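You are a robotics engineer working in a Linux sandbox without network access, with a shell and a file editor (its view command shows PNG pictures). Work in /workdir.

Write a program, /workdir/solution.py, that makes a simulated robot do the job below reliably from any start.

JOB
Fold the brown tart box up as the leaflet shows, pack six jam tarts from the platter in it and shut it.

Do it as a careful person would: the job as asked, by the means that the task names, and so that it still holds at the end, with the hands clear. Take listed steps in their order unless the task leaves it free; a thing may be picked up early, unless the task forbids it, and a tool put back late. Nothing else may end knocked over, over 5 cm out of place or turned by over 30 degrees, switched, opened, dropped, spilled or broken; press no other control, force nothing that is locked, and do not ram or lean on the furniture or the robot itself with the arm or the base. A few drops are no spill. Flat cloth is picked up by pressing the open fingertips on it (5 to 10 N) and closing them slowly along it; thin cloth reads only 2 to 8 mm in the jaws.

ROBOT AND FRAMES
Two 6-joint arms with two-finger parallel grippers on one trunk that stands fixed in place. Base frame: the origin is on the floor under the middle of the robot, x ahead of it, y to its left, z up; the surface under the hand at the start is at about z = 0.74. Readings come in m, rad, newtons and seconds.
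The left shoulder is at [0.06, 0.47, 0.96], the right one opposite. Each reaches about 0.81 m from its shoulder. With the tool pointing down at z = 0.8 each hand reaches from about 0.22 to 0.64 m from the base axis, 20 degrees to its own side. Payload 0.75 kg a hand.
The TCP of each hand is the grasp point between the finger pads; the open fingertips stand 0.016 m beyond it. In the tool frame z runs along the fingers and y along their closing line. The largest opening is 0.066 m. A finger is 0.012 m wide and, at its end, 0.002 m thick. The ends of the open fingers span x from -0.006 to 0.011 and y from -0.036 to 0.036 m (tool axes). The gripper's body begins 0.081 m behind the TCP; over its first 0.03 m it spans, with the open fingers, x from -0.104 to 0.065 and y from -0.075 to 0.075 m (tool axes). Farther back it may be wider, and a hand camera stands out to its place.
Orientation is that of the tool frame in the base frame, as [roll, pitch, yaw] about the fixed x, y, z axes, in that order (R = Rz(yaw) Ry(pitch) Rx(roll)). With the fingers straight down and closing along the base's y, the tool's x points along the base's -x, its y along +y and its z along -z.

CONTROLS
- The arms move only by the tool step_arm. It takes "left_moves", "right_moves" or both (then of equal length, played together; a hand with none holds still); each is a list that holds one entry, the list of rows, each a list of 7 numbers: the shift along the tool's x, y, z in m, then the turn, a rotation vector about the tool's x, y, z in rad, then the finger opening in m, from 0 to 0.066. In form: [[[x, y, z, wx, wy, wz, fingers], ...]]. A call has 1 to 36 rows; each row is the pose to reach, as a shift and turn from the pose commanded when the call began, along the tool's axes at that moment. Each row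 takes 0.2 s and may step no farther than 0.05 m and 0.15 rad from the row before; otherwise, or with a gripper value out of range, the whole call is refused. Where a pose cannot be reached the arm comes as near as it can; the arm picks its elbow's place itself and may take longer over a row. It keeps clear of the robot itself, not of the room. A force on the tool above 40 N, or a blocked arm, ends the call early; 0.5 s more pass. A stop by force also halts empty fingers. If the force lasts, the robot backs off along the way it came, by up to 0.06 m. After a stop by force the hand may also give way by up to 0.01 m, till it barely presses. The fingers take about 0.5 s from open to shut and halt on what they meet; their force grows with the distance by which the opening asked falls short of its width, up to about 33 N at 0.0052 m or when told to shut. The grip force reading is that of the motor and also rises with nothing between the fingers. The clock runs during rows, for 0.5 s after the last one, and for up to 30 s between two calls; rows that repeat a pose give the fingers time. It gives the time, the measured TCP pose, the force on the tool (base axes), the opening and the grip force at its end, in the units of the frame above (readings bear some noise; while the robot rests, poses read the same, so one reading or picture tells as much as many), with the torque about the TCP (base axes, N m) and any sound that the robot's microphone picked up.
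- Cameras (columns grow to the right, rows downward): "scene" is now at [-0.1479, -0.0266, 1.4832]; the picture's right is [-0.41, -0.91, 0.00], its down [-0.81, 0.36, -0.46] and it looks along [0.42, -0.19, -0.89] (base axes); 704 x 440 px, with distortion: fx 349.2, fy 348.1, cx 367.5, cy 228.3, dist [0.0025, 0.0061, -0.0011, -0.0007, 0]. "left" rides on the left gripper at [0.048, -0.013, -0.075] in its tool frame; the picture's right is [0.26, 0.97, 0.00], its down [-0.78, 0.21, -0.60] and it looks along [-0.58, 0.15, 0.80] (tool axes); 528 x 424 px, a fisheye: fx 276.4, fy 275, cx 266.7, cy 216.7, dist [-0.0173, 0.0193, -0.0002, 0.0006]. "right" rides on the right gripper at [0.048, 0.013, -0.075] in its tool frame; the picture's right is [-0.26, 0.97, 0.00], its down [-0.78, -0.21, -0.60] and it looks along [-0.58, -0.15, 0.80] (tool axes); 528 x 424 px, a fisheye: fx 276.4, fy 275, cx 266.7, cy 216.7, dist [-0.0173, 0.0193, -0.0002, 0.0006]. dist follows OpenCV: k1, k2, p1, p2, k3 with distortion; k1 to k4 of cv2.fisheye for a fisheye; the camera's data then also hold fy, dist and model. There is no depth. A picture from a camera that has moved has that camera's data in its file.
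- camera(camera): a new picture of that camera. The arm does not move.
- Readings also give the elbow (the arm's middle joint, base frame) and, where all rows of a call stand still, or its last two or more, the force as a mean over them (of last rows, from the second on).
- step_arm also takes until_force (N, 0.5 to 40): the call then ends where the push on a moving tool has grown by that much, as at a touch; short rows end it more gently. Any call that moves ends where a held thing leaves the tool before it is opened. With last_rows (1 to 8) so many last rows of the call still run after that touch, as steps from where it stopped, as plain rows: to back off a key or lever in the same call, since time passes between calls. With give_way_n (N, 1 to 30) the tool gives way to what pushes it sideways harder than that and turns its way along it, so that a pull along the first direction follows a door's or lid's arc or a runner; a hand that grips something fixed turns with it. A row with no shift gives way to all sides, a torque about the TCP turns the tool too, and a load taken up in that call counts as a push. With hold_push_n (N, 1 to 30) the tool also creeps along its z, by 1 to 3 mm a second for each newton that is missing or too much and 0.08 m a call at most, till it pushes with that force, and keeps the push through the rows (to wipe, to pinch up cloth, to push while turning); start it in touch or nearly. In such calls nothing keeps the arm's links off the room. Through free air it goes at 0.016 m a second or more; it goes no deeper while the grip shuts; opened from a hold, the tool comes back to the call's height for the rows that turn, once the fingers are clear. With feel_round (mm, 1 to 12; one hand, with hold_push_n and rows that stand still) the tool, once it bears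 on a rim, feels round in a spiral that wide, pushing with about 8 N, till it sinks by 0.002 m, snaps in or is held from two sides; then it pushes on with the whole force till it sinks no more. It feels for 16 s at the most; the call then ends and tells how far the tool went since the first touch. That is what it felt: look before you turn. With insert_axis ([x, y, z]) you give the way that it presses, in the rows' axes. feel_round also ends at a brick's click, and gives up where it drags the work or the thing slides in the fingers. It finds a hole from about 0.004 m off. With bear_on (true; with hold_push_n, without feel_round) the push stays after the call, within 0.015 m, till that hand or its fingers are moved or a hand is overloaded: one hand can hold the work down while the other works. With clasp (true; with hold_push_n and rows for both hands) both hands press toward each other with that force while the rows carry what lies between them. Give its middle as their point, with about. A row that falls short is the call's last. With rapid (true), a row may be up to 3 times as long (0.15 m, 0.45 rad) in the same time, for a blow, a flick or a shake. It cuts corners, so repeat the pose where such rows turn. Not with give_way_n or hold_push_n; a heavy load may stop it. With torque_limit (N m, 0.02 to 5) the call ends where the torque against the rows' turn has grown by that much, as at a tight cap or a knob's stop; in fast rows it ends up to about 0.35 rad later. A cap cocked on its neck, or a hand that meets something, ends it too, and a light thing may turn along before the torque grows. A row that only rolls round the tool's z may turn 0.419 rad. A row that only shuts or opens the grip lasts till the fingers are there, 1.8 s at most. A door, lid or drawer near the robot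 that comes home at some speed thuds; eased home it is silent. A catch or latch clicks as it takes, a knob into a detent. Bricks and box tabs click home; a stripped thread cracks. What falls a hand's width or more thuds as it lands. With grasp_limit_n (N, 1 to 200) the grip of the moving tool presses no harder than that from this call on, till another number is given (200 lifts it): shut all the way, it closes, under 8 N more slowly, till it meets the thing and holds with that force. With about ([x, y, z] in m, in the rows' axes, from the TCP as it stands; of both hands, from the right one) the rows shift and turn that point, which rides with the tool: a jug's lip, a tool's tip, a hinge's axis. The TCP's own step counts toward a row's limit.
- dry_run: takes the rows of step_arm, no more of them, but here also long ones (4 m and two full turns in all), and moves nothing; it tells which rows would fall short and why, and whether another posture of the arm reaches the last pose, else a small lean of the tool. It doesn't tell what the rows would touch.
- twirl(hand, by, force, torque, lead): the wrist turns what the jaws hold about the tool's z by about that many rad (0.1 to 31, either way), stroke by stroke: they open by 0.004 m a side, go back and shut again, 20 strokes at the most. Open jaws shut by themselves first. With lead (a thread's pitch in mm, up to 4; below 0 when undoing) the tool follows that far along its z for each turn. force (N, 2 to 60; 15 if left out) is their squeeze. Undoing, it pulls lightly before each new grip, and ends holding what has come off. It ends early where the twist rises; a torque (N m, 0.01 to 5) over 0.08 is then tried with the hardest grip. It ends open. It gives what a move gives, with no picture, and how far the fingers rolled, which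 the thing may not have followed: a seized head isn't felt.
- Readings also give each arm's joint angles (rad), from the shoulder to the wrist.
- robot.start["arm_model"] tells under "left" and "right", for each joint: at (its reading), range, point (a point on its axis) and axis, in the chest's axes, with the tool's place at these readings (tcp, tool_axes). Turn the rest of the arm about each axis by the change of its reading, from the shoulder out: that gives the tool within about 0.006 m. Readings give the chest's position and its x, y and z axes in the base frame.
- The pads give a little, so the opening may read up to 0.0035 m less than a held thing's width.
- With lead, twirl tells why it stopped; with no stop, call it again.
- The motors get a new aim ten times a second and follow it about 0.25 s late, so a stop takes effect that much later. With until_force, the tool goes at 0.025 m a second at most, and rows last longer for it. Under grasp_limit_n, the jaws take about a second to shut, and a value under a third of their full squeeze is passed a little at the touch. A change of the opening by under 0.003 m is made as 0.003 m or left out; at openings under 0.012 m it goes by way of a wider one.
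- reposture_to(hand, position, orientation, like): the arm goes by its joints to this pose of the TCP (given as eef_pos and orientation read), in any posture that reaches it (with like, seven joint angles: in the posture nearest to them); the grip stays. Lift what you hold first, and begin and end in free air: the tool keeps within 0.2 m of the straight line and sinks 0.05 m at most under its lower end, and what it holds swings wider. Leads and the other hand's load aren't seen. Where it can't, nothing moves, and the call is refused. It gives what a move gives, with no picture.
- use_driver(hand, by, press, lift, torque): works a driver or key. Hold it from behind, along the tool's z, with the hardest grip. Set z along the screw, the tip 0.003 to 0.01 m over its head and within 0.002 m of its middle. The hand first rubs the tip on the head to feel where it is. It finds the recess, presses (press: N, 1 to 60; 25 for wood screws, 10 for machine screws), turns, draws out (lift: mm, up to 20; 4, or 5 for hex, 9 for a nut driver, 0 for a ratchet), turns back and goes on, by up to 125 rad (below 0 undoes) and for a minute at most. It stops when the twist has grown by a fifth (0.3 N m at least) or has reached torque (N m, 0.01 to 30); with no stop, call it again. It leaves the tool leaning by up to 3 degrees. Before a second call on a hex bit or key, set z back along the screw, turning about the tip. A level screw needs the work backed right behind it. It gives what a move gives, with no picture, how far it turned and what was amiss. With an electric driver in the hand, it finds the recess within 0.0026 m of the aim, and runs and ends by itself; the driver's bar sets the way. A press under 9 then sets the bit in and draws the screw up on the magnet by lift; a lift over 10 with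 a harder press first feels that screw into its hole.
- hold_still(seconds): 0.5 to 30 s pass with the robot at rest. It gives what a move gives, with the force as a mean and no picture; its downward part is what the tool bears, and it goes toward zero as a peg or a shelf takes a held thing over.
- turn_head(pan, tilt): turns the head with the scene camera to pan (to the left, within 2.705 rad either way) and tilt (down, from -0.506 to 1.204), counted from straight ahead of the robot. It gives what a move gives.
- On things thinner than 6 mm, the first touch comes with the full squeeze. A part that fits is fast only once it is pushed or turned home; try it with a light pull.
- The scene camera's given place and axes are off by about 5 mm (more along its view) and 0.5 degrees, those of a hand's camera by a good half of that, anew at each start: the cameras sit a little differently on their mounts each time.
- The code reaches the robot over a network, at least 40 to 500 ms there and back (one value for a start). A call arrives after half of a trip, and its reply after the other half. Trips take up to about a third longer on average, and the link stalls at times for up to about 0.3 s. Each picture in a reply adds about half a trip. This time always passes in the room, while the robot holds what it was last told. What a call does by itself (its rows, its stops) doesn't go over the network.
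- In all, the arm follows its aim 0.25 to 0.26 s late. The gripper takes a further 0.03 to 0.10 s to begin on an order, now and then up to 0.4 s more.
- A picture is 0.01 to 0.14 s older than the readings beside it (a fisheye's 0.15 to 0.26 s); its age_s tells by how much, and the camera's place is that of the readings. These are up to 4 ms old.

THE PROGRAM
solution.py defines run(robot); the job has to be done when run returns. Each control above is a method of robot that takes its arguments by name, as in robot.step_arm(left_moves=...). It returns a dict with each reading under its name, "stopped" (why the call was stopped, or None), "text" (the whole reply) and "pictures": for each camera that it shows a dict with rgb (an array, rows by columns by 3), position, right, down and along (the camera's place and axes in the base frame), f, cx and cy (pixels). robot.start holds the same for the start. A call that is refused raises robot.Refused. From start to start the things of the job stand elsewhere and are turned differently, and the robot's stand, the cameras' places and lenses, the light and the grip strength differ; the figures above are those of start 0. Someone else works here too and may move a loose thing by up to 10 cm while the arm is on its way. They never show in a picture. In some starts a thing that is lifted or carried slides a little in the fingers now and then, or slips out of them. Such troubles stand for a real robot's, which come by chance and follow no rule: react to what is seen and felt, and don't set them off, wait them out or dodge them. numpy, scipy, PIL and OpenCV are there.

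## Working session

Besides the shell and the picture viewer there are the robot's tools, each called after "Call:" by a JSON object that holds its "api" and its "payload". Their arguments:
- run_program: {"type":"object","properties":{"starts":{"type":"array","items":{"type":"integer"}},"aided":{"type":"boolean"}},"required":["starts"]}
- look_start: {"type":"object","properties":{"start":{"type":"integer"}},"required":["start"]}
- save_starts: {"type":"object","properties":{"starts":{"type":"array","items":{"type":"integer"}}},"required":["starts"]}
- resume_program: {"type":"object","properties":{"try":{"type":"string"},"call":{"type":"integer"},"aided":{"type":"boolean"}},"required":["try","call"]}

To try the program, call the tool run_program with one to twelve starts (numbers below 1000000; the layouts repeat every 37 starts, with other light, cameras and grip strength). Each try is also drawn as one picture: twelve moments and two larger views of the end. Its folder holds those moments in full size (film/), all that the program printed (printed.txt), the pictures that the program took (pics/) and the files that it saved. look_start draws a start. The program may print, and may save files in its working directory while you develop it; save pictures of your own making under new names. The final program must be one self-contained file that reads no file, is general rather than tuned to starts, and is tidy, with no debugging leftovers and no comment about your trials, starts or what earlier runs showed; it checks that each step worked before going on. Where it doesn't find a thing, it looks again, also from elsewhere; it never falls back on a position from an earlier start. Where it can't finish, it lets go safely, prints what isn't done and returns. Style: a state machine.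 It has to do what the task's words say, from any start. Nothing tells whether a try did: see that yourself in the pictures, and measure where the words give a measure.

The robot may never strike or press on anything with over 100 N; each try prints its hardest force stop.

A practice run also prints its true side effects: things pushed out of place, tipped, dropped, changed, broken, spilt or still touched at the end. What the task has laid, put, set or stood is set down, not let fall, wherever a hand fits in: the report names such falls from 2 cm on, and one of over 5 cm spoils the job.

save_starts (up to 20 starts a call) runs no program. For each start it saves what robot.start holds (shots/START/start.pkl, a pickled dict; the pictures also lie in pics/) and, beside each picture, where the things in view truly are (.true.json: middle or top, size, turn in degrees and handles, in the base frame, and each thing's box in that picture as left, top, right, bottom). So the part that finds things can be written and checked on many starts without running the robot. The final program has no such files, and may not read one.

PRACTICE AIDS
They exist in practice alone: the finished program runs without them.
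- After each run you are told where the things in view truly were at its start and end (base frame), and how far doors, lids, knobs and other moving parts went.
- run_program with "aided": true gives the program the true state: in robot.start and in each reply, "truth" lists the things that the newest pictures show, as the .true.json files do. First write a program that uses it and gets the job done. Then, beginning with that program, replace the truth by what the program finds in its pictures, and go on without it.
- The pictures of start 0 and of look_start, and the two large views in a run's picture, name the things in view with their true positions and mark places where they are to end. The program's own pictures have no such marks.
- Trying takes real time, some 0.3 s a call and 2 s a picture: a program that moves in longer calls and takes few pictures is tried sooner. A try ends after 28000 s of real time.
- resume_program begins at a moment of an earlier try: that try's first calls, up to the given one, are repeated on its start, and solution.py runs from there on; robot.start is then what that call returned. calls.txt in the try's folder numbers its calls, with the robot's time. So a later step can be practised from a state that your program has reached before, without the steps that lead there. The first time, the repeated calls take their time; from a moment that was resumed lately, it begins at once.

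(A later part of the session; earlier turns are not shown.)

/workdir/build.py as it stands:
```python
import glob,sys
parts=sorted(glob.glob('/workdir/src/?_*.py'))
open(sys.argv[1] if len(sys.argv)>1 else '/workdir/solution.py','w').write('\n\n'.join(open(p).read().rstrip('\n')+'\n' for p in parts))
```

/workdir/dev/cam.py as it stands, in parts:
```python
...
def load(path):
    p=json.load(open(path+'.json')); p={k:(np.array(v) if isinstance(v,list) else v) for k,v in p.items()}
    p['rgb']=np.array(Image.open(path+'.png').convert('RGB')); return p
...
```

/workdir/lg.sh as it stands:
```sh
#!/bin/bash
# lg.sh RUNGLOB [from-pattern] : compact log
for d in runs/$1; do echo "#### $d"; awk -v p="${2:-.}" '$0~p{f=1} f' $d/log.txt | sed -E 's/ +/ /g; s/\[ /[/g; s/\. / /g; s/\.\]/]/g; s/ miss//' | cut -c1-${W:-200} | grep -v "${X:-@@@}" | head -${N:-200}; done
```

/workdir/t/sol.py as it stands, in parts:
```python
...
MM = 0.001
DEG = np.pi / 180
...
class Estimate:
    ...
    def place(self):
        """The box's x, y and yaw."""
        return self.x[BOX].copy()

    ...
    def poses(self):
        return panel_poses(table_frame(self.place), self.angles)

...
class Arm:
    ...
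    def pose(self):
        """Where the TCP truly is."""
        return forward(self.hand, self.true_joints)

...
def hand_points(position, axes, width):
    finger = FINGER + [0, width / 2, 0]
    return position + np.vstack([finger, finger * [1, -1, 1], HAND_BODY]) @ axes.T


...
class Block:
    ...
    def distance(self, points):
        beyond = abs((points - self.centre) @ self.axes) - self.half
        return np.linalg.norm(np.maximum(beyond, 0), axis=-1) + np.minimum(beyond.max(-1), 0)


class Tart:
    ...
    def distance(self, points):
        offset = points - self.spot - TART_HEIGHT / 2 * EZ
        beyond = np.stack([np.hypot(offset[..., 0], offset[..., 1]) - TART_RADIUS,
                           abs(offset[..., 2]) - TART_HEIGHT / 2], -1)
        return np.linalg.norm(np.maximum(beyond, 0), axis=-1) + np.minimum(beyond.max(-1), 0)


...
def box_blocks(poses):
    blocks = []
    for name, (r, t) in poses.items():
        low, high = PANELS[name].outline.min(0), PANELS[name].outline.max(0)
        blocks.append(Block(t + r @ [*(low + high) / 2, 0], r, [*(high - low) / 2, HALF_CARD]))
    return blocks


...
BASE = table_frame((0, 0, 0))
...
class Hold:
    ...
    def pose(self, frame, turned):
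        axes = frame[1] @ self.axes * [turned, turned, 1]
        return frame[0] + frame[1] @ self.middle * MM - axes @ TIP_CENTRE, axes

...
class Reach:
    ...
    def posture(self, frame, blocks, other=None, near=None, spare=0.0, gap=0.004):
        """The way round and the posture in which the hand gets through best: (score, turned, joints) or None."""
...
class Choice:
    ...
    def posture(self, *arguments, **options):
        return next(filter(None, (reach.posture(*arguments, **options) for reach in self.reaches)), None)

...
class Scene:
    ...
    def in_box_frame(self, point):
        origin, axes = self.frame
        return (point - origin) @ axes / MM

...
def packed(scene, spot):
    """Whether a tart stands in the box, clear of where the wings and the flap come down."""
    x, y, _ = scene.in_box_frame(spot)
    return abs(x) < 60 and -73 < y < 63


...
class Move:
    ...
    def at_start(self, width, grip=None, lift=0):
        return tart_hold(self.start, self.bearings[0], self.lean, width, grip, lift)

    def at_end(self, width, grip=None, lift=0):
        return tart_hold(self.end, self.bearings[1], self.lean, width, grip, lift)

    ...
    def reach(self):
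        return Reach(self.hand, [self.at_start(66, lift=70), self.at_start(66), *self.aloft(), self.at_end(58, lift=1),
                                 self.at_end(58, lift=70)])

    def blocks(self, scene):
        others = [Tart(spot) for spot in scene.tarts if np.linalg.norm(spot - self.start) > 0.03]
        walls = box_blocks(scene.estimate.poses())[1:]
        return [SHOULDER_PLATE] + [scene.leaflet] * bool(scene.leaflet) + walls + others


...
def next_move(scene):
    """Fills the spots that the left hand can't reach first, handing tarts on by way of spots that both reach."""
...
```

```bash
cd /workdir; W=220 N=130 ./lg.sh "151_start5" "== count_tarts" | head -110; cat src/n_tarts.py
```

```text
#### runs/151_start5
 507 952.7 == count_tarts
 510 968.4 fit s [100] at [399.2 -159.3 -2.6] err [0.2 3.7 0.4] fro89 top86 inn104 bac16/16 fla48/48 fs89 ffe89 fbe86/87 fw95/96 ns89/89 nfe89 nbe89/89 nw90/92
 511 968.4 == place_tart
 511 968.4 > move_tart
 512 976.2 > spot_tart right [369.8 75.7 750 ]
 513 976.2 < spot_tart [371.1 76.4 750 ] [372 73 761]
 514 978.0 do r move_tart 2639 [0.2 -0.5 -5.1] w 65.9/66 sq 0 F [-2 -2 1]
 516 980.3 > spot_tart right [371.1 76.4 750 ]
 517 980.3 < spot_tart [371.6 76.3 750 ] [372 73 761]
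 518 982.2 do r move_tart 2641 [-0.8 -0.2 -0.4] w 65.9/66 sq 0 F [-1 -0 1]
 519 986.2 do r move_tart 2642 [-0.2 -0.9 -3.1] w 39.0/0 sq 3 F [-1 -1 2]
 520 990.2 do r move_tart 2645 [1.9 -1 0.3] w 39.4/0 sq 3 F [-0 -0 1]
 521 991.7 do r move_tart 2648 [-1.1 1 -0.4] w 39.4/0 sq 4 F [1 -0 0]
 522 994.2 do r move_tart 2651 [-0.4 -0.5 -0.4] w 58.2/58 sq 0 F [-0 -0 -2]
 522 994.2 > spot_tart right [434.3 -224 743 ]
 523 994.2 < spot_tart [430.6 -220.2 743 ] [429 -224 754]
 523 994.2 == place_tart
 523 994.2 > move_tart
 524 997.6 > spot_tart right [456.1 73.4 750 ]
 525 997.6 < spot_tart [457.6 74.1 750 ] [458 70 761]
 526 999.3 do r move_tart 2639 [-1.3 -2.8 -6.7] w 65.9/66 sq 0 F [-1 -0 -0]
 530 1003.9 > spot_tart right [457.6 74.1 750 ]
 531 1003.9 < spot_tart [457.6 74.1 750 ] [458 70 761]
 532 1005.8 do r move_tart 2641 [1.2 -0.8 -2 ] w 65.9/66 sq 0 F [0 1 3]
 533 1009.6 do r move_tart 2642 [1.8 -1.7 -2.1] w 40.3/0 sq 11 F [0 1 3]
 534 1013.6 do r move_tart 2645 [-0.7 -0.4 -2.5] w 40.0/0 sq 4 F [1 -1 0]
 535 1015.1 do r move_tart 2648 [-1.1 0.5 -0.8] w 40.0/0 sq 4 F [-2 -0 4]
 536 1017.7 do r move_tart 2651 [0.4 -1.4 0.2] w 57.9/58 sq 0 F [0 0 -2]
 536 1017.7 > spot_tart right [359.3 -220.6 743 ]
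 537 1017.7 < spot_tart [355.4 -221.3 743 ] [354 -224 754]
 537 1017.7 == place_tart
 537 1017.7 > move_tart
 538 1021.4 > spot_tart right [278.6 81.5 750 ]
 539 1021.4 < spot_tart [279.4 82.2 750 ] [280 80 761]
 540 1023.1 do r move_tart 2639 [-3.1 2.6 -2.1] w 65.9/66 sq 0 F [0 1 1]
 544 1027.8 > spot_tart right [279.4 82.2 750 ]
 545 1027.8 < spot_tart [279.6 82.1 750 ] [280 80 761]
 546 1029.7 do r move_tart 2641 [-0.5 -1 -0.8] w 65.9/66 sq 0 F [-0 1 1]
 547 1033.7 do r move_tart 2642 [-1.6 -2 -2.8] w 38.7/0 sq 9 F [0 0 2]
 548 1037.3 do r move_tart 2645 [-0.3 -2.6 -1.2] w 42.2/0 sq 1 F [0 2 2]
 549 1038.8 do r move_tart 2648 [-3.3 0.2 -2.9] w 42.2/0 sq 2 F [-0 0 1]
 550 1041.3 do r move_tart 2651 [0.4 -0.7 -2 ] w 58.2/58 sq 0 F [-0 -0 -2]
 550 1041.3 > spot_tart right [437 -164 743]
 551 1041.3 < spot_tart [433.2 -159.3 743 ] [432 -163 754]
 551 1041.3 == place_tart
 551 1041.3 > move_tart
 552 1045.2 > spot_tart right [285.8 163.7 750 ]
 553 1045.2 < spot_tart [286.8 164.9 750 ] [288 162 761]
 554 1046.9 do r move_tart 2639 [-1 -0.5 -3.8] w 65.9/66 sq 0 F [-0 -1 1]
 558 1051.5 > spot_tart right [286.8 164.9 750 ]
 559 1051.5 < spot_tart [286.8 164.7 750 ] [288 162 761]
 560 1053.4 do r move_tart 2641 [-0.6 2.5 6.2] w 65.9/66 sq 0 F [0 2 1]
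 561 1056.8 do r move_tart 2642 [-1.9 2.5 3.9] w 46.4/0 sq 0 F [0 -0 2]
 562 1060.9 do r move_tart 2645 [-0.4 -0.4 -3 ] w 46.4/0 sq 1 F [0 1 1]
 563 1063.3 do r move_tart 2648 [2.5 0.8 -1.7] w 42.2/0 sq 2 F [-1 -0 1]
 564 1065.9 do r move_tart 2651 [-1 -0.1 -1.9] w 58.2/58 sq 0 F [-1 -0 -2]
 564 1065.9 > spot_tart right [361.9 -163.6 743 ]
 565 1065.9 < spot_tart [363.5 -164.5 743 ] [362 -168 754]
 565 1065.9 == place_tart
 565 1065.9 > move_tart
 567 1075.4 > spot_tart left [462.2 159.7 750 ]
 568 1075.4 < spot_tart [464.6 160.5 750 ] [465 156 761]
 569 1077.1 do l move_tart 2639 [-1.5 -0.1 -0.7] w 65.9/66 sq 0 F [-1 0 1]
 573 1081.7 > spot_tart left [464.6 160.5 750 ]
 574 1081.7 < spot_tart [464.5 160.3 750 ] [465 156 761]
 575 1083.7 do l move_tart 2641 [-1.7 -1.1 -0.6] w 65.9/66 sq 0 F [-0 -0 1]
 576 1087.6 do l move_tart 2642 [-4.3 -1.4 -2.6] w 39.4/0 sq 1 F [-0 0 1]
 577 1091.2 do l move_tart 2645 [-5.7 0.9 -5 ] w 40.0/0 sq 3 F [-3 6 1]
 578 1092.7 do l move_tart 2648 [0.2 -1.3 3.8] w 40.0/0 sq 3 F [-3 5 5]
 579 1095.7 do l move_tart 2651 [2.2 -2 4.7] w 58.2/58 sq 0 F [3 -6 -1]
 579 1095.7 > spot_tart left [364.6 -103.7 743 ]
 580 1095.7 < spot_tart [371.5 -103.5 743 ] [369 -106 754]
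 580 1095.7 == place_tart
 580 1095.7 > move_tart
 582 1105.7 > spot_tart right [371.5 -103.5 743 ]
 583 1105.7 < spot_tart [370.2 -103.9 743 ] [369 -106 754]
 584 1107.4 do r move_tart 2639 [-0.4 -1.2 -2 ] w 65.9/66 sq 0 F [0 0 1]
 587 1110.9 > spot_tart right [370.2 -103.9 743 ]
 588 1110.9 < spot_tart [370.3 -104.3 743 ] [369 -106 754]
 589 1112.8 do r move_tart 2641 [0.8 1.4 -1.1] w 65.9/66 sq 0 F [-0 0 1]
 590 1116.8 do r move_tart 2642 [-0 -0.6 -3.5] w 41.3/0 sq 2 F [-1 -0 2]
 591 1119.0 do r move_tart 2645 [-1.5 -4 -4.5] w 41.3/0 sq 2 F [-2 -3 1]
 592 1120.6 do r move_tart 2648 [-4.3 -2.5 -4.6] w 41.0/0 sq 2 F [-4 -5 3]
 593 1123.1 do r move_tart 2651 [1.5 0.6 -1.3] w 58.2/58 sq 0 F [-1 -0 -2]
 593 1123.1 > spot_tart right [439.6 -107.1 743 ]
 594 1123.1 < spot_tart [436.1 -104 743 ] [435 -107 754]
 594 1123.1 == place_tart
 594 1123.1 > move_tart
 596 1132.2 > spot_tart left [368.9 162.6 750 ]
 597 1132.2 < spot_tart [371.1 163.9 750 ] [372 160 761]
 598 1133.9 do l move_tart 2639 [-2.8 -0.1 -2.6] w 65.9/66 sq 0 F [1 -1 1]
 599 1135.1 > spot_tart left [371.1 163.9 750 ]
 600 1135.1 < spot_tart [371.2 164 750 ] [372 160 761]
 601 1137.0 do l move_tart 2641 [-0.9 1.1 -1 ] w 65.9/66 sq 0 F [0 -1 1]
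 602 1140.4 do l move_tart 2642 [-0.7 2.6 -2 ] w 45.1/0 sq 1 F [-1 0 1]
 603 1143.7 do l move_tart 2645 [-5.6 1.2 -6.7] w 40.6/0 sq 4 F [-4 8 0]
 604 1145.2 do l move_tart 2648 [-1 0.9 0.6] w 40.3/0 sq 5 F [-4 5 3]
 605 1148.1 do l move_tart 2651 [0.4 -2.2 8.1] w 58.2/58 sq 0 F [0 -1 -2]
 605 1148.1 > spot_tart left [364.6 -103.7 743 ]
 606 1148.1 < spot_tart [371.8 -104.6 743 ] [369 -106 754]
 606 1148.1 == place_tart
 606 1148.1 == count_tarts
 608 1154.0 fit s [100] at [397.9 -154.3 -3.6] err [-0.1 2.7 0.4] fro89 top86 inn104 bac16/15 fla48/48 fs89 ffe89 fbe86/87 fw95/96 ns89/89 nfe89 nbe89/75* nw90/92
 609 1154.0 == shut_lid
 609 1154.0 > hold_box_down
 612 1160.7 fit sl [100 97] at [398.3 -153.8 -3.8] err [0.3 3.2 0.2] fro89/89 top86/84 inn104/95* bac16 fla48/48 fs89/89 ffe89 fbe86 fw95 ns89/89 nfe89 nbe89/75* nw90
 613 1163.4 do l hold_box_down 1948 [-2.1 0.1 -0.7] w 65.9/64 sq 0 F [-3 3 1]
 618 1169.7 do l hold_box_down 1949 [-0.4 0 0.6] w 65.9/64 sq 0 F [-3 4 19]
 618 1169.7 > swing_lid_over
# ---------------------------------------------------------------- the tarts
# Spots are where a tart's foot stands, in the base frame.

BOX_SPOTS = [(x, y) for y in (-64, -7, 54) for x in (37, -37)]
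BOX_FLOOR = np.array(list(itertools.product(range(-46, 47, 3), range(-66, 55, 3))))
GENTLE = 3          # the squeeze for a tart
CARRY_HEIGHT = 54


def box_spot(scene, x, y):
    origin, axes = scene.frame
    return origin + axes @ (x, y, 3) * MM


def packed(scene, spot):
    """Whether a tart stands in the box, clear of where the wings and the flap come down."""
    x, y, _ = scene.in_box_frame(spot)
    return abs(x) < 60 and -73 < y < 63


def free_spots(scene):
    """The places in the box that are still to be filled, shifted away from tarts that stand a little off theirs."""
    spots = np.array([box_spot(scene, x, y) for x, y in BOX_FLOOR])
    room = np.min([np.linalg.norm((spots - tart)[:, :2], axis=1) for tart in scene.tarts], axis=0) / MM
    free = []
    for place in BOX_SPOTS:
        shift = np.linalg.norm(BOX_FLOOR - place, axis=1)
        score = np.where((shift < 16) & (room > 47), np.minimum(room, 56) - 0.3 * shift, 0)
        free += [spots[score.argmax()]] * int(score.max() > 0)
    return free or [spots[room.argmax()]] * int(room.max() > 47)


def find_all_tarts(scene):
    """With the hands out of the way, looks for tarts on the platter, in the box and on the bench."""
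    scene.park(*HANDS)
    scene.look()
    found = []
    for gaze in GAZES:
        if gaze is not GAZES[0]:
            scene.rig.turn_head(gaze)
        picture = scene.rig.picture("scene")
        scene.see_things(picture)
        for spot in find_tarts(picture, (0.15, -0.7), (0.8, 0.6), TABLE_Z + PLATTER_HEIGHT):
            height = 3 * MM if scene.holds(spot) else PLATTER_HEIGHT * (scene.platter.distance(spot) < 0.002)
            spot = picture.eye + (spot + TART_HEIGHT * EZ - picture.eye) * (
                (TABLE_Z + height + TART_HEIGHT - picture.eye[2]) / (spot[2] + TART_HEIGHT - picture.eye[2]))
            if scene.leaflet is None or scene.leaflet.distance(spot) > 0.01:
                if all(np.linalg.norm((spot - other)[:2]) > 0.035 for other in found):
                    found.append(spot - TART_HEIGHT * EZ)
        if len(found) >= 6:
            break
    if gaze is not GAZES[0]:
        scene.rig.turn_head(GAZES[0])
    scene.tarts = found[:6]


def tart_hold(spot, bearing, lean, width, grip=None, lift=0):
    """The fingers about a tart, leaning toward a bearing."""
    out = rot_z(bearing) @ EX
    along = -(cosd(lean) * EZ + sind(lean) * out)
    return Hold((spot - BASE[0]) / MM + (12.5 + lift) * EZ + 7.5 * along, along, cross(EZ, out), width, grip=grip)


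class Move:
    """How one hand carries a tart from one spot to another."""

    def __init__(self, hand, start, end, bearings, lean):
        self.hand, self.start, self.end, self.bearings, self.lean = hand, start, end, bearings, lean

    def at_start(self, width, grip=None, lift=0):
        return tart_hold(self.start, self.bearings[0], self.lean, width, grip, lift)

    def at_end(self, width, grip=None, lift=0):
        return tart_hold(self.end, self.bearings[1], self.lean, width, grip, lift)

    def aloft(self):
        return [at(50, 0, CARRY_HEIGHT - (spot[2] - TABLE_Z) / MM)
                for at, spot in ((self.at_start, self.start), (self.at_end, self.end))]

    def reach(self):
        return Reach(self.hand, [self.at_start(66, lift=70), self.at_start(66), *self.aloft(), self.at_end(58, lift=1),
                                 self.at_end(58, lift=70)])

    def blocks(self, scene):
        others = [Tart(spot) for spot in scene.tarts if np.linalg.norm(spot - self.start) > 0.03]
        walls = box_blocks(scene.estimate.poses())[1:]
        return [SHOULDER_PLATE] + [scene.leaflet] * bool(scene.leaflet) + walls + others


def plan_move(scene, hand, start, end, steepest):
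    """The most upright way for a hand to carry a tart between two spots; None if there is none."""
    square = scene.estimate.place[2] + SIDE[hand] * np.pi / 2
    toward = [np.arctan2(*(shoulder(hand) - spot)[1::-1]) for spot in (start, end)]
    for lean in [lean for lean in (0, 10, 17, 24, 31, 37) if lean <= steepest]:
        options = []
        for bearings in itertools.product(*((square, (square + way) / 2, way) for way in toward)):
            move = Move(hand, start, end, bearings, lean)
            best = move.reach().posture(BASE, move.blocks(scene), spare=0.003, gap=0.001)
            options += [(best[0], move)] if best else []
        if options:
            return max(options, key=lambda option: option[0])[1]
    return None


def next_move(scene):
    """Fills the spots that the left hand can't reach first, handing tarts on by way of spots that both reach."""
    def vacant(spot):
        return all(np.linalg.norm((spot - tart)[:2]) > 0.07 for tart in scene.tarts)

    def from_left(spot):
        return np.linalg.norm(spot - shoulder("left"))

    free = sorted(free_spots(scene), key=from_left, reverse=True)
    if not free:
        raise Trouble("there is no room for another tart in the box")
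    loose = sorted((spot for spot in scene.tarts if not packed(scene, spot)), key=from_left, reverse=True)
    waiting = [spot for spot in scene.tarts if packed(scene, spot) and from_left(spot) < from_left(free[0]) - 0.02]
    on_platter = [scene.platter.centre + scene.platter.axes @ (x, y, PLATTER_HEIGHT)
                  for x in (-0.05, 0, 0.05) for y in np.linspace(-0.1, 0.1, 5)]
    relays = free[:0:-1][:2] + sorted(filter(vacant, on_platter),
                                      key=lambda spot: np.linalg.norm(spot - shoulder("right")))[:2]
    for steepest in (24, 31, 37):
        for hand, starts in (("left", loose), ("right", loose + waiting)):
            for start in starts:
                move = plan_move(scene, hand, start, free[0], steepest)
                if move:
                    return move
        for relay in relays:
            if plan_move(scene, "right", relay, free[0], steepest):
                for start in loose:
                    move = plan_move(scene, "left", start, relay, steepest)
                    if move:
                        return move
    raise Trouble("no hand can bring a tart to its place")


def spot_tart(scene, hand, spot):
    """Where the hand's camera shows the tart that should stand at a spot."""
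    found = find_tarts(scene.rig.picture(hand), spot[:2] - 0.07, spot[:2] + 0.07, spot[2])
    found = [tart for tart in found if np.linalg.norm(tart - spot) < 0.028]
    if not found:
        raise Trouble("a tart isn't where it should be")
    return found[0]


def move_tart(scene, move):
    hand, other = move.hand, scene.rig.arms[OTHER[move.hand]]
    if not move.reach().posture(BASE, [SHOULDER_PLATE], scene.other_arm(hand), gap=0.04):
        scene.park(other.hand)
    work = Work(scene, move.reach(), BASE, move.blocks(scene))
    work.approach(move.at_start(66, lift=70), look=False)
    scene.tarts = [spot for spot in scene.tarts if spot is not move.start]
    move.start = spot_tart(scene, hand, move.start)
    work.arrive(move.at_start(66, lift=28))
    move.start = spot_tart(scene, hand, move.start)
    work.do([move.at_start(66, lift=28), move.at_start(66)])
    work.do([move.at_start(50, 0)] * 6, GENTLE)
    if not 36 < work.width < 52:
        raise Trouble("a tart slipped from the fingers")
    work.carry(move.aloft() + [move.at_end(50, 0, 25)], GENTLE, step=0.03)
    miss = (work.fingertip() - work.last.middle) * (1, 1, 0)
    miss *= next((share for share in (1, 0.5) if work.reaches(move.at_end(50).moved(-1.3 * share * miss))), 0)
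    work.carry([move.at_end(50, 0, lift).moved(-miss) for lift in (20, 8, 0.5)], GENTLE)
    if work.width < 30:
        raise Trouble("a tart slipped from the fingers")
    work.do([move.at_end(58, lift=0.5).moved(-miss)] * 3 + [move.at_end(58, lift=70)], rest=2)
    scene.tarts.append(spot_tart(scene, hand, move.end))


def pack_reaches():
    corner = Hold((-37, 53, 8), (0, -sind(24), -cosd(24)), EX, 58)
    return [Reach("left", [corner.moved(70 * EZ), corner]), brace_reach(CLEAR_OF_FLAP)] + shut_reaches()


def lid_stands_open(scene):
    """Whether the scene camera sees tarts in the box."""
    middle = scene.frame[0][:2]
    spots = find_tarts(scene.rig.picture("scene"), middle - 0.12, middle + 0.12, TABLE_Z + 3 * MM)
    return sum(map(scene.holds, spots)) > 1
```

View /workdir/runs/151_start5/film.png

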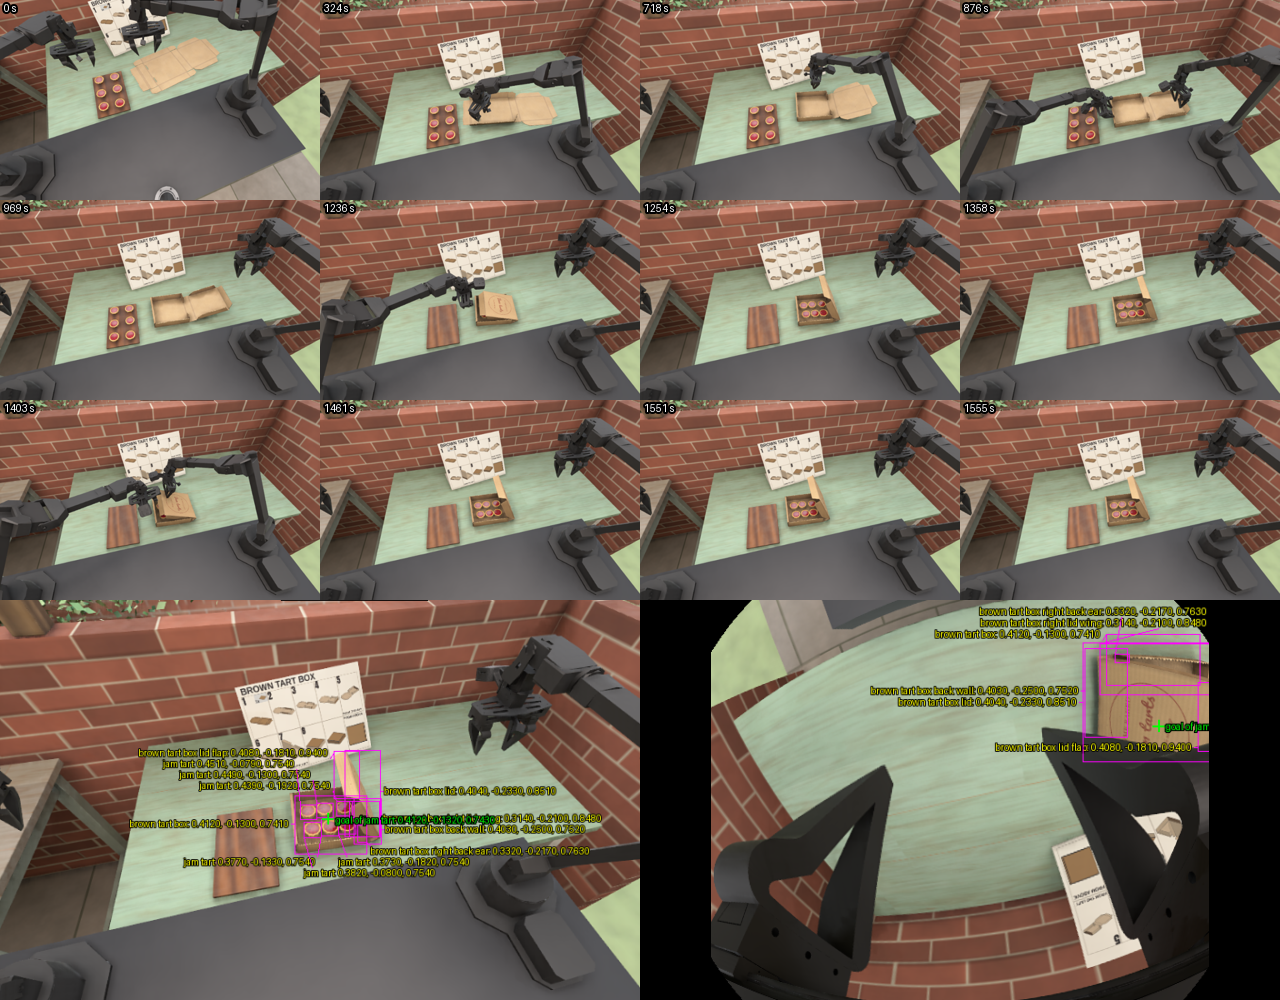

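```bash
cd /workdir; cat src/g_room.py; ls runs/151_start5/ck | tail -22; cat t/common.py
```

```text
# ---------------------------------------------------------------- keeping clear

def lattice(low, high, spacing=25):
    """Points (m) over the faces of a block that is given in mm."""
    ticks = [np.linspace(a, b, int(abs(b - a) / spacing) + 2) for a, b in zip(low, high)]
    points = np.array(list(itertools.product(*ticks)))
    return points[((points == low) | (points == high)).any(1)] * MM


HAND_BODY = np.vstack([lattice((-21, -76, -99), (28, 76, -76)), lattice((-40, -28, -135), (10, 28, -99), 40),
                       lattice((-115, -22, -135), (-62, 22, -95)), lattice((42, -23, -92), (63, 23, -71), 50),
                       lattice((-25, -30, -215), (25, 30, -160), 60)])
FINGER = np.array([(x0 + (x1 - x0) * t, y0 + (y1 - y0) * t, 16.2 - 68.2 * t) for t in (0, 0.15, 0.3, 0.5, 0.75, 1)
                   for x0, x1 in ((-1, -29), (9.3, 26)) for y0, y1 in ((0, 4), (3, 26))]) * MM
TIP_CENTRE = np.array([4.15, 0, 16.2]) * MM
LINK_RADIUS = 0.035


def hand_points(position, axes, width):
    finger = FINGER + [0, width / 2, 0]
    return position + np.vstack([finger, finger * [1, -1, 1], HAND_BODY]) @ axes.T


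def arm_points(hand, q, width):
    """Points over the hand and along the links, and how thick the arm is at each."""
    position, axes, joints, _ = chain(hand, q)
    links = np.vstack([np.linspace(joints[1], joints[2], 5)[2:], np.linspace(joints[2], joints[3], 8)])
    points = np.vstack([hand_points(position, axes, width), links])
    return points, LINK_RADIUS * (np.arange(len(points)) >= len(points) - len(links))


class Block:
    """An obstacle."""

    def __init__(self, centre, axes, half):
        self.centre, self.axes, self.half = np.asarray(centre, float), axes, np.asarray(half, float)

    def distance(self, points):
        beyond = abs((points - self.centre) @ self.axes) - self.half
        return np.linalg.norm(np.maximum(beyond, 0), axis=-1) + np.minimum(beyond.max(-1), 0)


class Tart:
    """A tart that stands at a spot, as an obstacle."""

    def __init__(self, spot):
        self.spot = spot

    def distance(self, points):
        offset = points - self.spot - TART_HEIGHT / 2 * EZ
        beyond = np.stack([np.hypot(offset[..., 0], offset[..., 1]) - TART_RADIUS,
                           abs(offset[..., 2]) - TART_HEIGHT / 2], -1)
        return np.linalg.norm(np.maximum(beyond, 0), axis=-1) + np.minimum(beyond.max(-1), 0)


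TABLE = Block((0, 0, TABLE_Z - 0.5), np.eye(3), (2, 2, 0.5))
SHOULDER_PLATE = Block((-0.115, 0, 0.832), np.eye(3), (0.3, 0.65, 0.013))


def box_blocks(poses):
    blocks = []
    for name, (r, t) in poses.items():
        low, high = PANELS[name].outline.min(0), PANELS[name].outline.max(0)
        blocks.append(Block(t + r @ [*(low + high) / 2, 0], r, [*(high - low) / 2, HALF_CARD]))
    return blocks


def box_points(poses):
    """Points along the edges of the box's panels."""
    return np.vstack([EDGE_POINT[EDGE_PANEL == i][::3] @ poses[name][0].T + poses[name][1]
                      for i, name in enumerate(NAMES)])


def clearance(hand, postures, width, blocks, other=None):
    """For each posture, how near the arm comes to the blocks, to the other arm and, fingers apart, to the table."""
    arms = [arm_points(hand, q, w) for q, w in zip(postures, np.broadcast_to(width, len(postures)))]
    points, thick = np.array([a[0] for a in arms]), arms[0][1]
    gaps = np.min([block.distance(points) for block in blocks], axis=0)
    body = slice(2 * len(FINGER), None)
    gaps[:, body] = np.minimum(gaps[:, body], points[:, body, 2] - TABLE_Z)
    if other is not None:
        apart, nearest = cKDTree(other[0]).query(points)
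        gaps = np.minimum(gaps, apart - other[1][nearest] - 0.012)
    return (gaps - thick).min(1)


def find_route(hand, start, goal, width, blocks, other):
    """A free way between two postures: direct, or drawn back or raised at the ends, or by way of a rest pose."""
    def lead_outs(q):
        position, axes = forward(hand, q)
        ways = [[]]
        for shift in (-0.05 * axes[:, 2], 0.07 * EZ, 0.07 * EZ - 0.05 * axes[:, 2], 0.16 * EZ,
                      0.14 * EZ - 0.08 * unit((position - shoulder(hand)) * [1, 1, 0])):
            way = follow(hand, q, line((position, axes), (position + shift, axes), 0.04))
            if way is not None and abs(np.diff([q] + way, axis=0)).max() < 0.5:
                ways.append(way)
        return ways

    ends = clearance(hand, [start, goal], width, blocks, other)
    high = [inverse(hand, np.array([x, SIDE[hand] * y, 1.06]), DOWN) for x, y in ((0.33, 0.4), (0.3, 0.2))]
    routes = []
    for out, back, via in itertools.product(lead_outs(start), lead_outs(goal), [None] + high):
        a, b = ([start] + out)[-1], ([goal] + back)[-1]
        stops = [a, b] if via is None else [a, np.r_[via[:3], (a[3] + b[3]) / 2, via[4], (a[5] + b[5]) / 2], b]
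        length = len(out) + len(back) + 9 * abs(np.diff(stops, axis=0)).max(1).sum()
        routes.append((length, out, stops, ([goal] + back)[-2::-1] if back else []))
    routes.sort(key=lambda route: route[0])
    for berth, (_, out, stops, back) in itertools.product((0.03, 0.015), routes):
        route = out + [q for a, b in zip(stops, stops[1:]) for q in swing(hand, a, b)] + back
        growth = np.arange(len(route)) * berth / 7.5
        needed = np.minimum(berth, np.minimum(ends[0] + growth, ends[1] + growth[::-1]) - 0.002)
        if (clearance(hand, route, width, blocks, other) > needed).all():
            return route
    raise Trouble(f"the {hand} hand finds no free way")
0523_994.2_place_tart.pkl
0537_1017.7_place_tart.pkl
0551_1041.3_place_tart.pkl
0565_1065.9_place_tart.pkl
0580_1095.7_place_tart.pkl
0594_1123.1_place_tart.pkl
0606_1148.1_count_tarts.pkl
0606_1148.1_place_tart.pkl
0609_1154.0_shut_lid.pkl
0637_1214.0_check_lid.pkl
0646_1246.5_check_lid.pkl
0649_1251.6_count_tarts.pkl
0651_1251.6_shut_lid.pkl
0702_1344.7_check_lid.pkl
0707_1356.0_count_tarts.pkl
0709_1356.0_shut_lid.pkl
0755_1446.5_check_lid.pkl
0760_1457.9_count_tarts.pkl
0762_1457.9_shut_lid.pkl
0805_1537.7_check_lid.pkl
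0810_1549.0_count_tarts.pkl
0812_1549.0_shut_lid.pkl
import os,sys,pickle,glob,time,json
os.system('python /workdir/build.py /workdir/t/sol.py');sys.path.insert(0,'/workdir/t')
from sol import *
np.set_printoptions(precision=1,suppress=True,linewidth=220)
TN={'left side':'far side','right side':'near side','left front ear':'far front ear','right front ear':'near front ear','left back ear':'far back ear','right back ear':'near back ear','front wall':'front','wall top':'top','inner wall':'inner','back wall':'back','lid':'lid','lid flap':'flap','left lid wing':'far wing','right lid wing':'near wing'}
def overlay(rgb,sight,s=1.5,crop=True):
    p=sight.picture
    if p.camera=='scene': s*=2
    im=cv2.resize(np.array(rgb),None,fx=s,fy=s,interpolation=cv2.INTER_CUBIC)
    for u,m,o in zip(sight.pixels,sight.strength,sight.outline):
        cv2.circle(im,tuple(int(round(a)) for a in (u+.5)*s-.5),1,((0,0,255) if o else (0,255,255)) if m>.15 else (255,255,255) if m==0 else (255,0,0),-1)
    if p.camera=='scene':
        c=(np.median(sight.pixels,0)*s).astype(int);w,h=int(264*s/2),int(212*s/2)
        im=cv2.copyMakeBorder(im,h,h,w,w,0)[c[1]:c[1]+2*h,c[0]:c[0]+2*w][h//2:h//2+h,w//2:w//2+w]
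    return im
def grid(ims,cols,out='/tmp/m.png'):
    h=max(i.shape[0] for i in ims);w=max(i.shape[1] for i in ims);W=np.zeros((h*((len(ims)+cols-1)//cols),w*cols,3),np.uint8)
    for k,i in enumerate(ims): W[h*(k//cols):h*(k//cols)+i.shape[0],w*(k%cols):w*(k%cols)+i.shape[1]]=i
    cv2.imwrite(out,W[...,::-1])
```

```bash
cd /workdir/t; cat > tm.py <<'E'
from common import *
import sol
for run in sys.argv[1:]:
  for f in sorted(glob.glob('/workdir/runs/%s/ck/*_place_tart.pkl'%run)):
    n,job=pickle.load(open(f,'rb'));sc=job.scene
    if all(packed(sc,s) for s in sc.tarts): continue
    try: m=next_move(sc)
    except Trouble as e: print(e);continue
    b=m.reach().posture(BASE,m.blocks(sc),gap=-1)
    P=sc.estimate.poses();B=dict(zip(P,box_blocks(P)))
    out=[]
    for h in (m.at_start(66),m.at_end(58,lift=1)):
        pts=hand_points(*h.pose(BASE,b[1]),h.width*MM)
        # dense fingers
        fin=np.array([(x0+(x1-x0)*t,y0+(y1-y0)*t,16.2-68.2*t) for t in np.linspace(0,1,30) for x0,x1 in ((-1,-29),(4,0),(9.3,26)) for y0,y1 in ((0,4),(3,26))])*MM+[0,h.width*MM/2,0]
        p,r=h.pose(BASE,b[1]);pts=p+np.vstack([fin,fin*[1,-1,1]])@r.T
        d={k:B[k].distance(pts).min()*1000 for k in list(B)[1:]}
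        out.append(' '.join('%s %.0f'%(k,v) for k,v in d.items() if v<10))
    print(run,n,m.hand,sc.in_box_frame(m.start)[:2].round(),sc.in_box_frame(m.end)[:2].round(),np.round((np.array(m.bearings)-sc.estimate.place[2])/DEG),m.lean,out)
E
python tm.py 151_start5 151_start6 151_start21
```

```text
151_start5 511 right [-40. 233.] [ 38. -63.] [-103.  -90.] 10 ['', 'far back ear 7']
151_start5 523 right [ 46. 235.] [-37. -63.] [-107.  -90.] 24 ['', 'near back ear -1']
151_start5 537 right [-131.  235.] [38. -3.] [-90. -90.] 10 ['', '']
151_start5 551 right [-128.  318.] [-37.  -6.] [-99. -90.] 24 ['', 'near side 9']
151_start5 565 left [ 48. 321.] [-37.  54.] [117. 105.] 17 ['', 'front 3 top -1 inner -1 near side 4']
151_start5 580 right [-30.  54.] [38. 54.] [-90. -90.] 0 ['', '']
151_start5 594 left [-45. 320.] [-37.  54.] [114. 105.] 17 ['', 'front 3 top -1 inner -1 near side 4']
151_start6 481 right [ 48. 205.] [ 38. -63.] [-108.  -90.] 17 ['', 'far back ear 2']
151_start6 495 right [-38. 209.] [-37. -63.] [-120. -141.] 10 ['', '']
151_start6 510 right [-129.  217.] [38. -3.] [-90. -90.] 0 ['', '']
151_start6 519 right [-48. 229.] [38. -3.] [-104.  -90.] 10 ['', '']
151_start6 533 right [-121.  298.] [-37.  -6.] [-100.  -90.] 17 ['', '']
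151_start6 548 left [ 55. 291.] [-37.  54.] [140.  90.] 24 ['', 'top 8 inner 8']
151_start6 562 right [-29.  48.] [38. 54.] [-90. -90.] 0 ['', '']
151_start6 577 left [-38. 295.] [-37.  54.] [133.  90.] 24 ['', 'top 8 inner 8']
151_start21 447 left [ 75. 231.] [-37.  54.] [138.  90.] 24 ['', 'top 8 inner 7']
151_start21 458 right [-32.  50.] [ 38. -63.] [-90. -90.] 0 ['', '']
151_start21 473 left [120. 300.] [-37.  54.] [146.  90.] 24 ['', 'top 8 inner 7']
151_start21 488 right [-30.  51.] [-37. -63.] [-90. -90.] 0 ['', '']
151_start21 502 left [  2. 271.] [-37.  54.] [135.  90.] 24 ['', 'top 8 inner 7']
151_start21 514 right [-34.  51.] [38. -6.] [-90. -90.] 0 ['', '']
151_start21 527 left [ 42. 348.] [-37.  54.] [145.  90.] 24 ['', 'top 8 inner 7']
151_start21 542 right [-33.  52.] [-40.  -3.] [-90. -90.] 0 ['', '']
151_start21 557 left [-79. 317.] [-37.  54.] [111.  90.] 24 ['', 'top 8 inner 7']
151_start21 569 right [-35.  46.] [38. 54.] [-90. -90.] 0 ['', '']
151_start21 584 left [-33. 390.] [-37.  54.] [90. 90.] 24 ['', 'top 8 inner 7']
```

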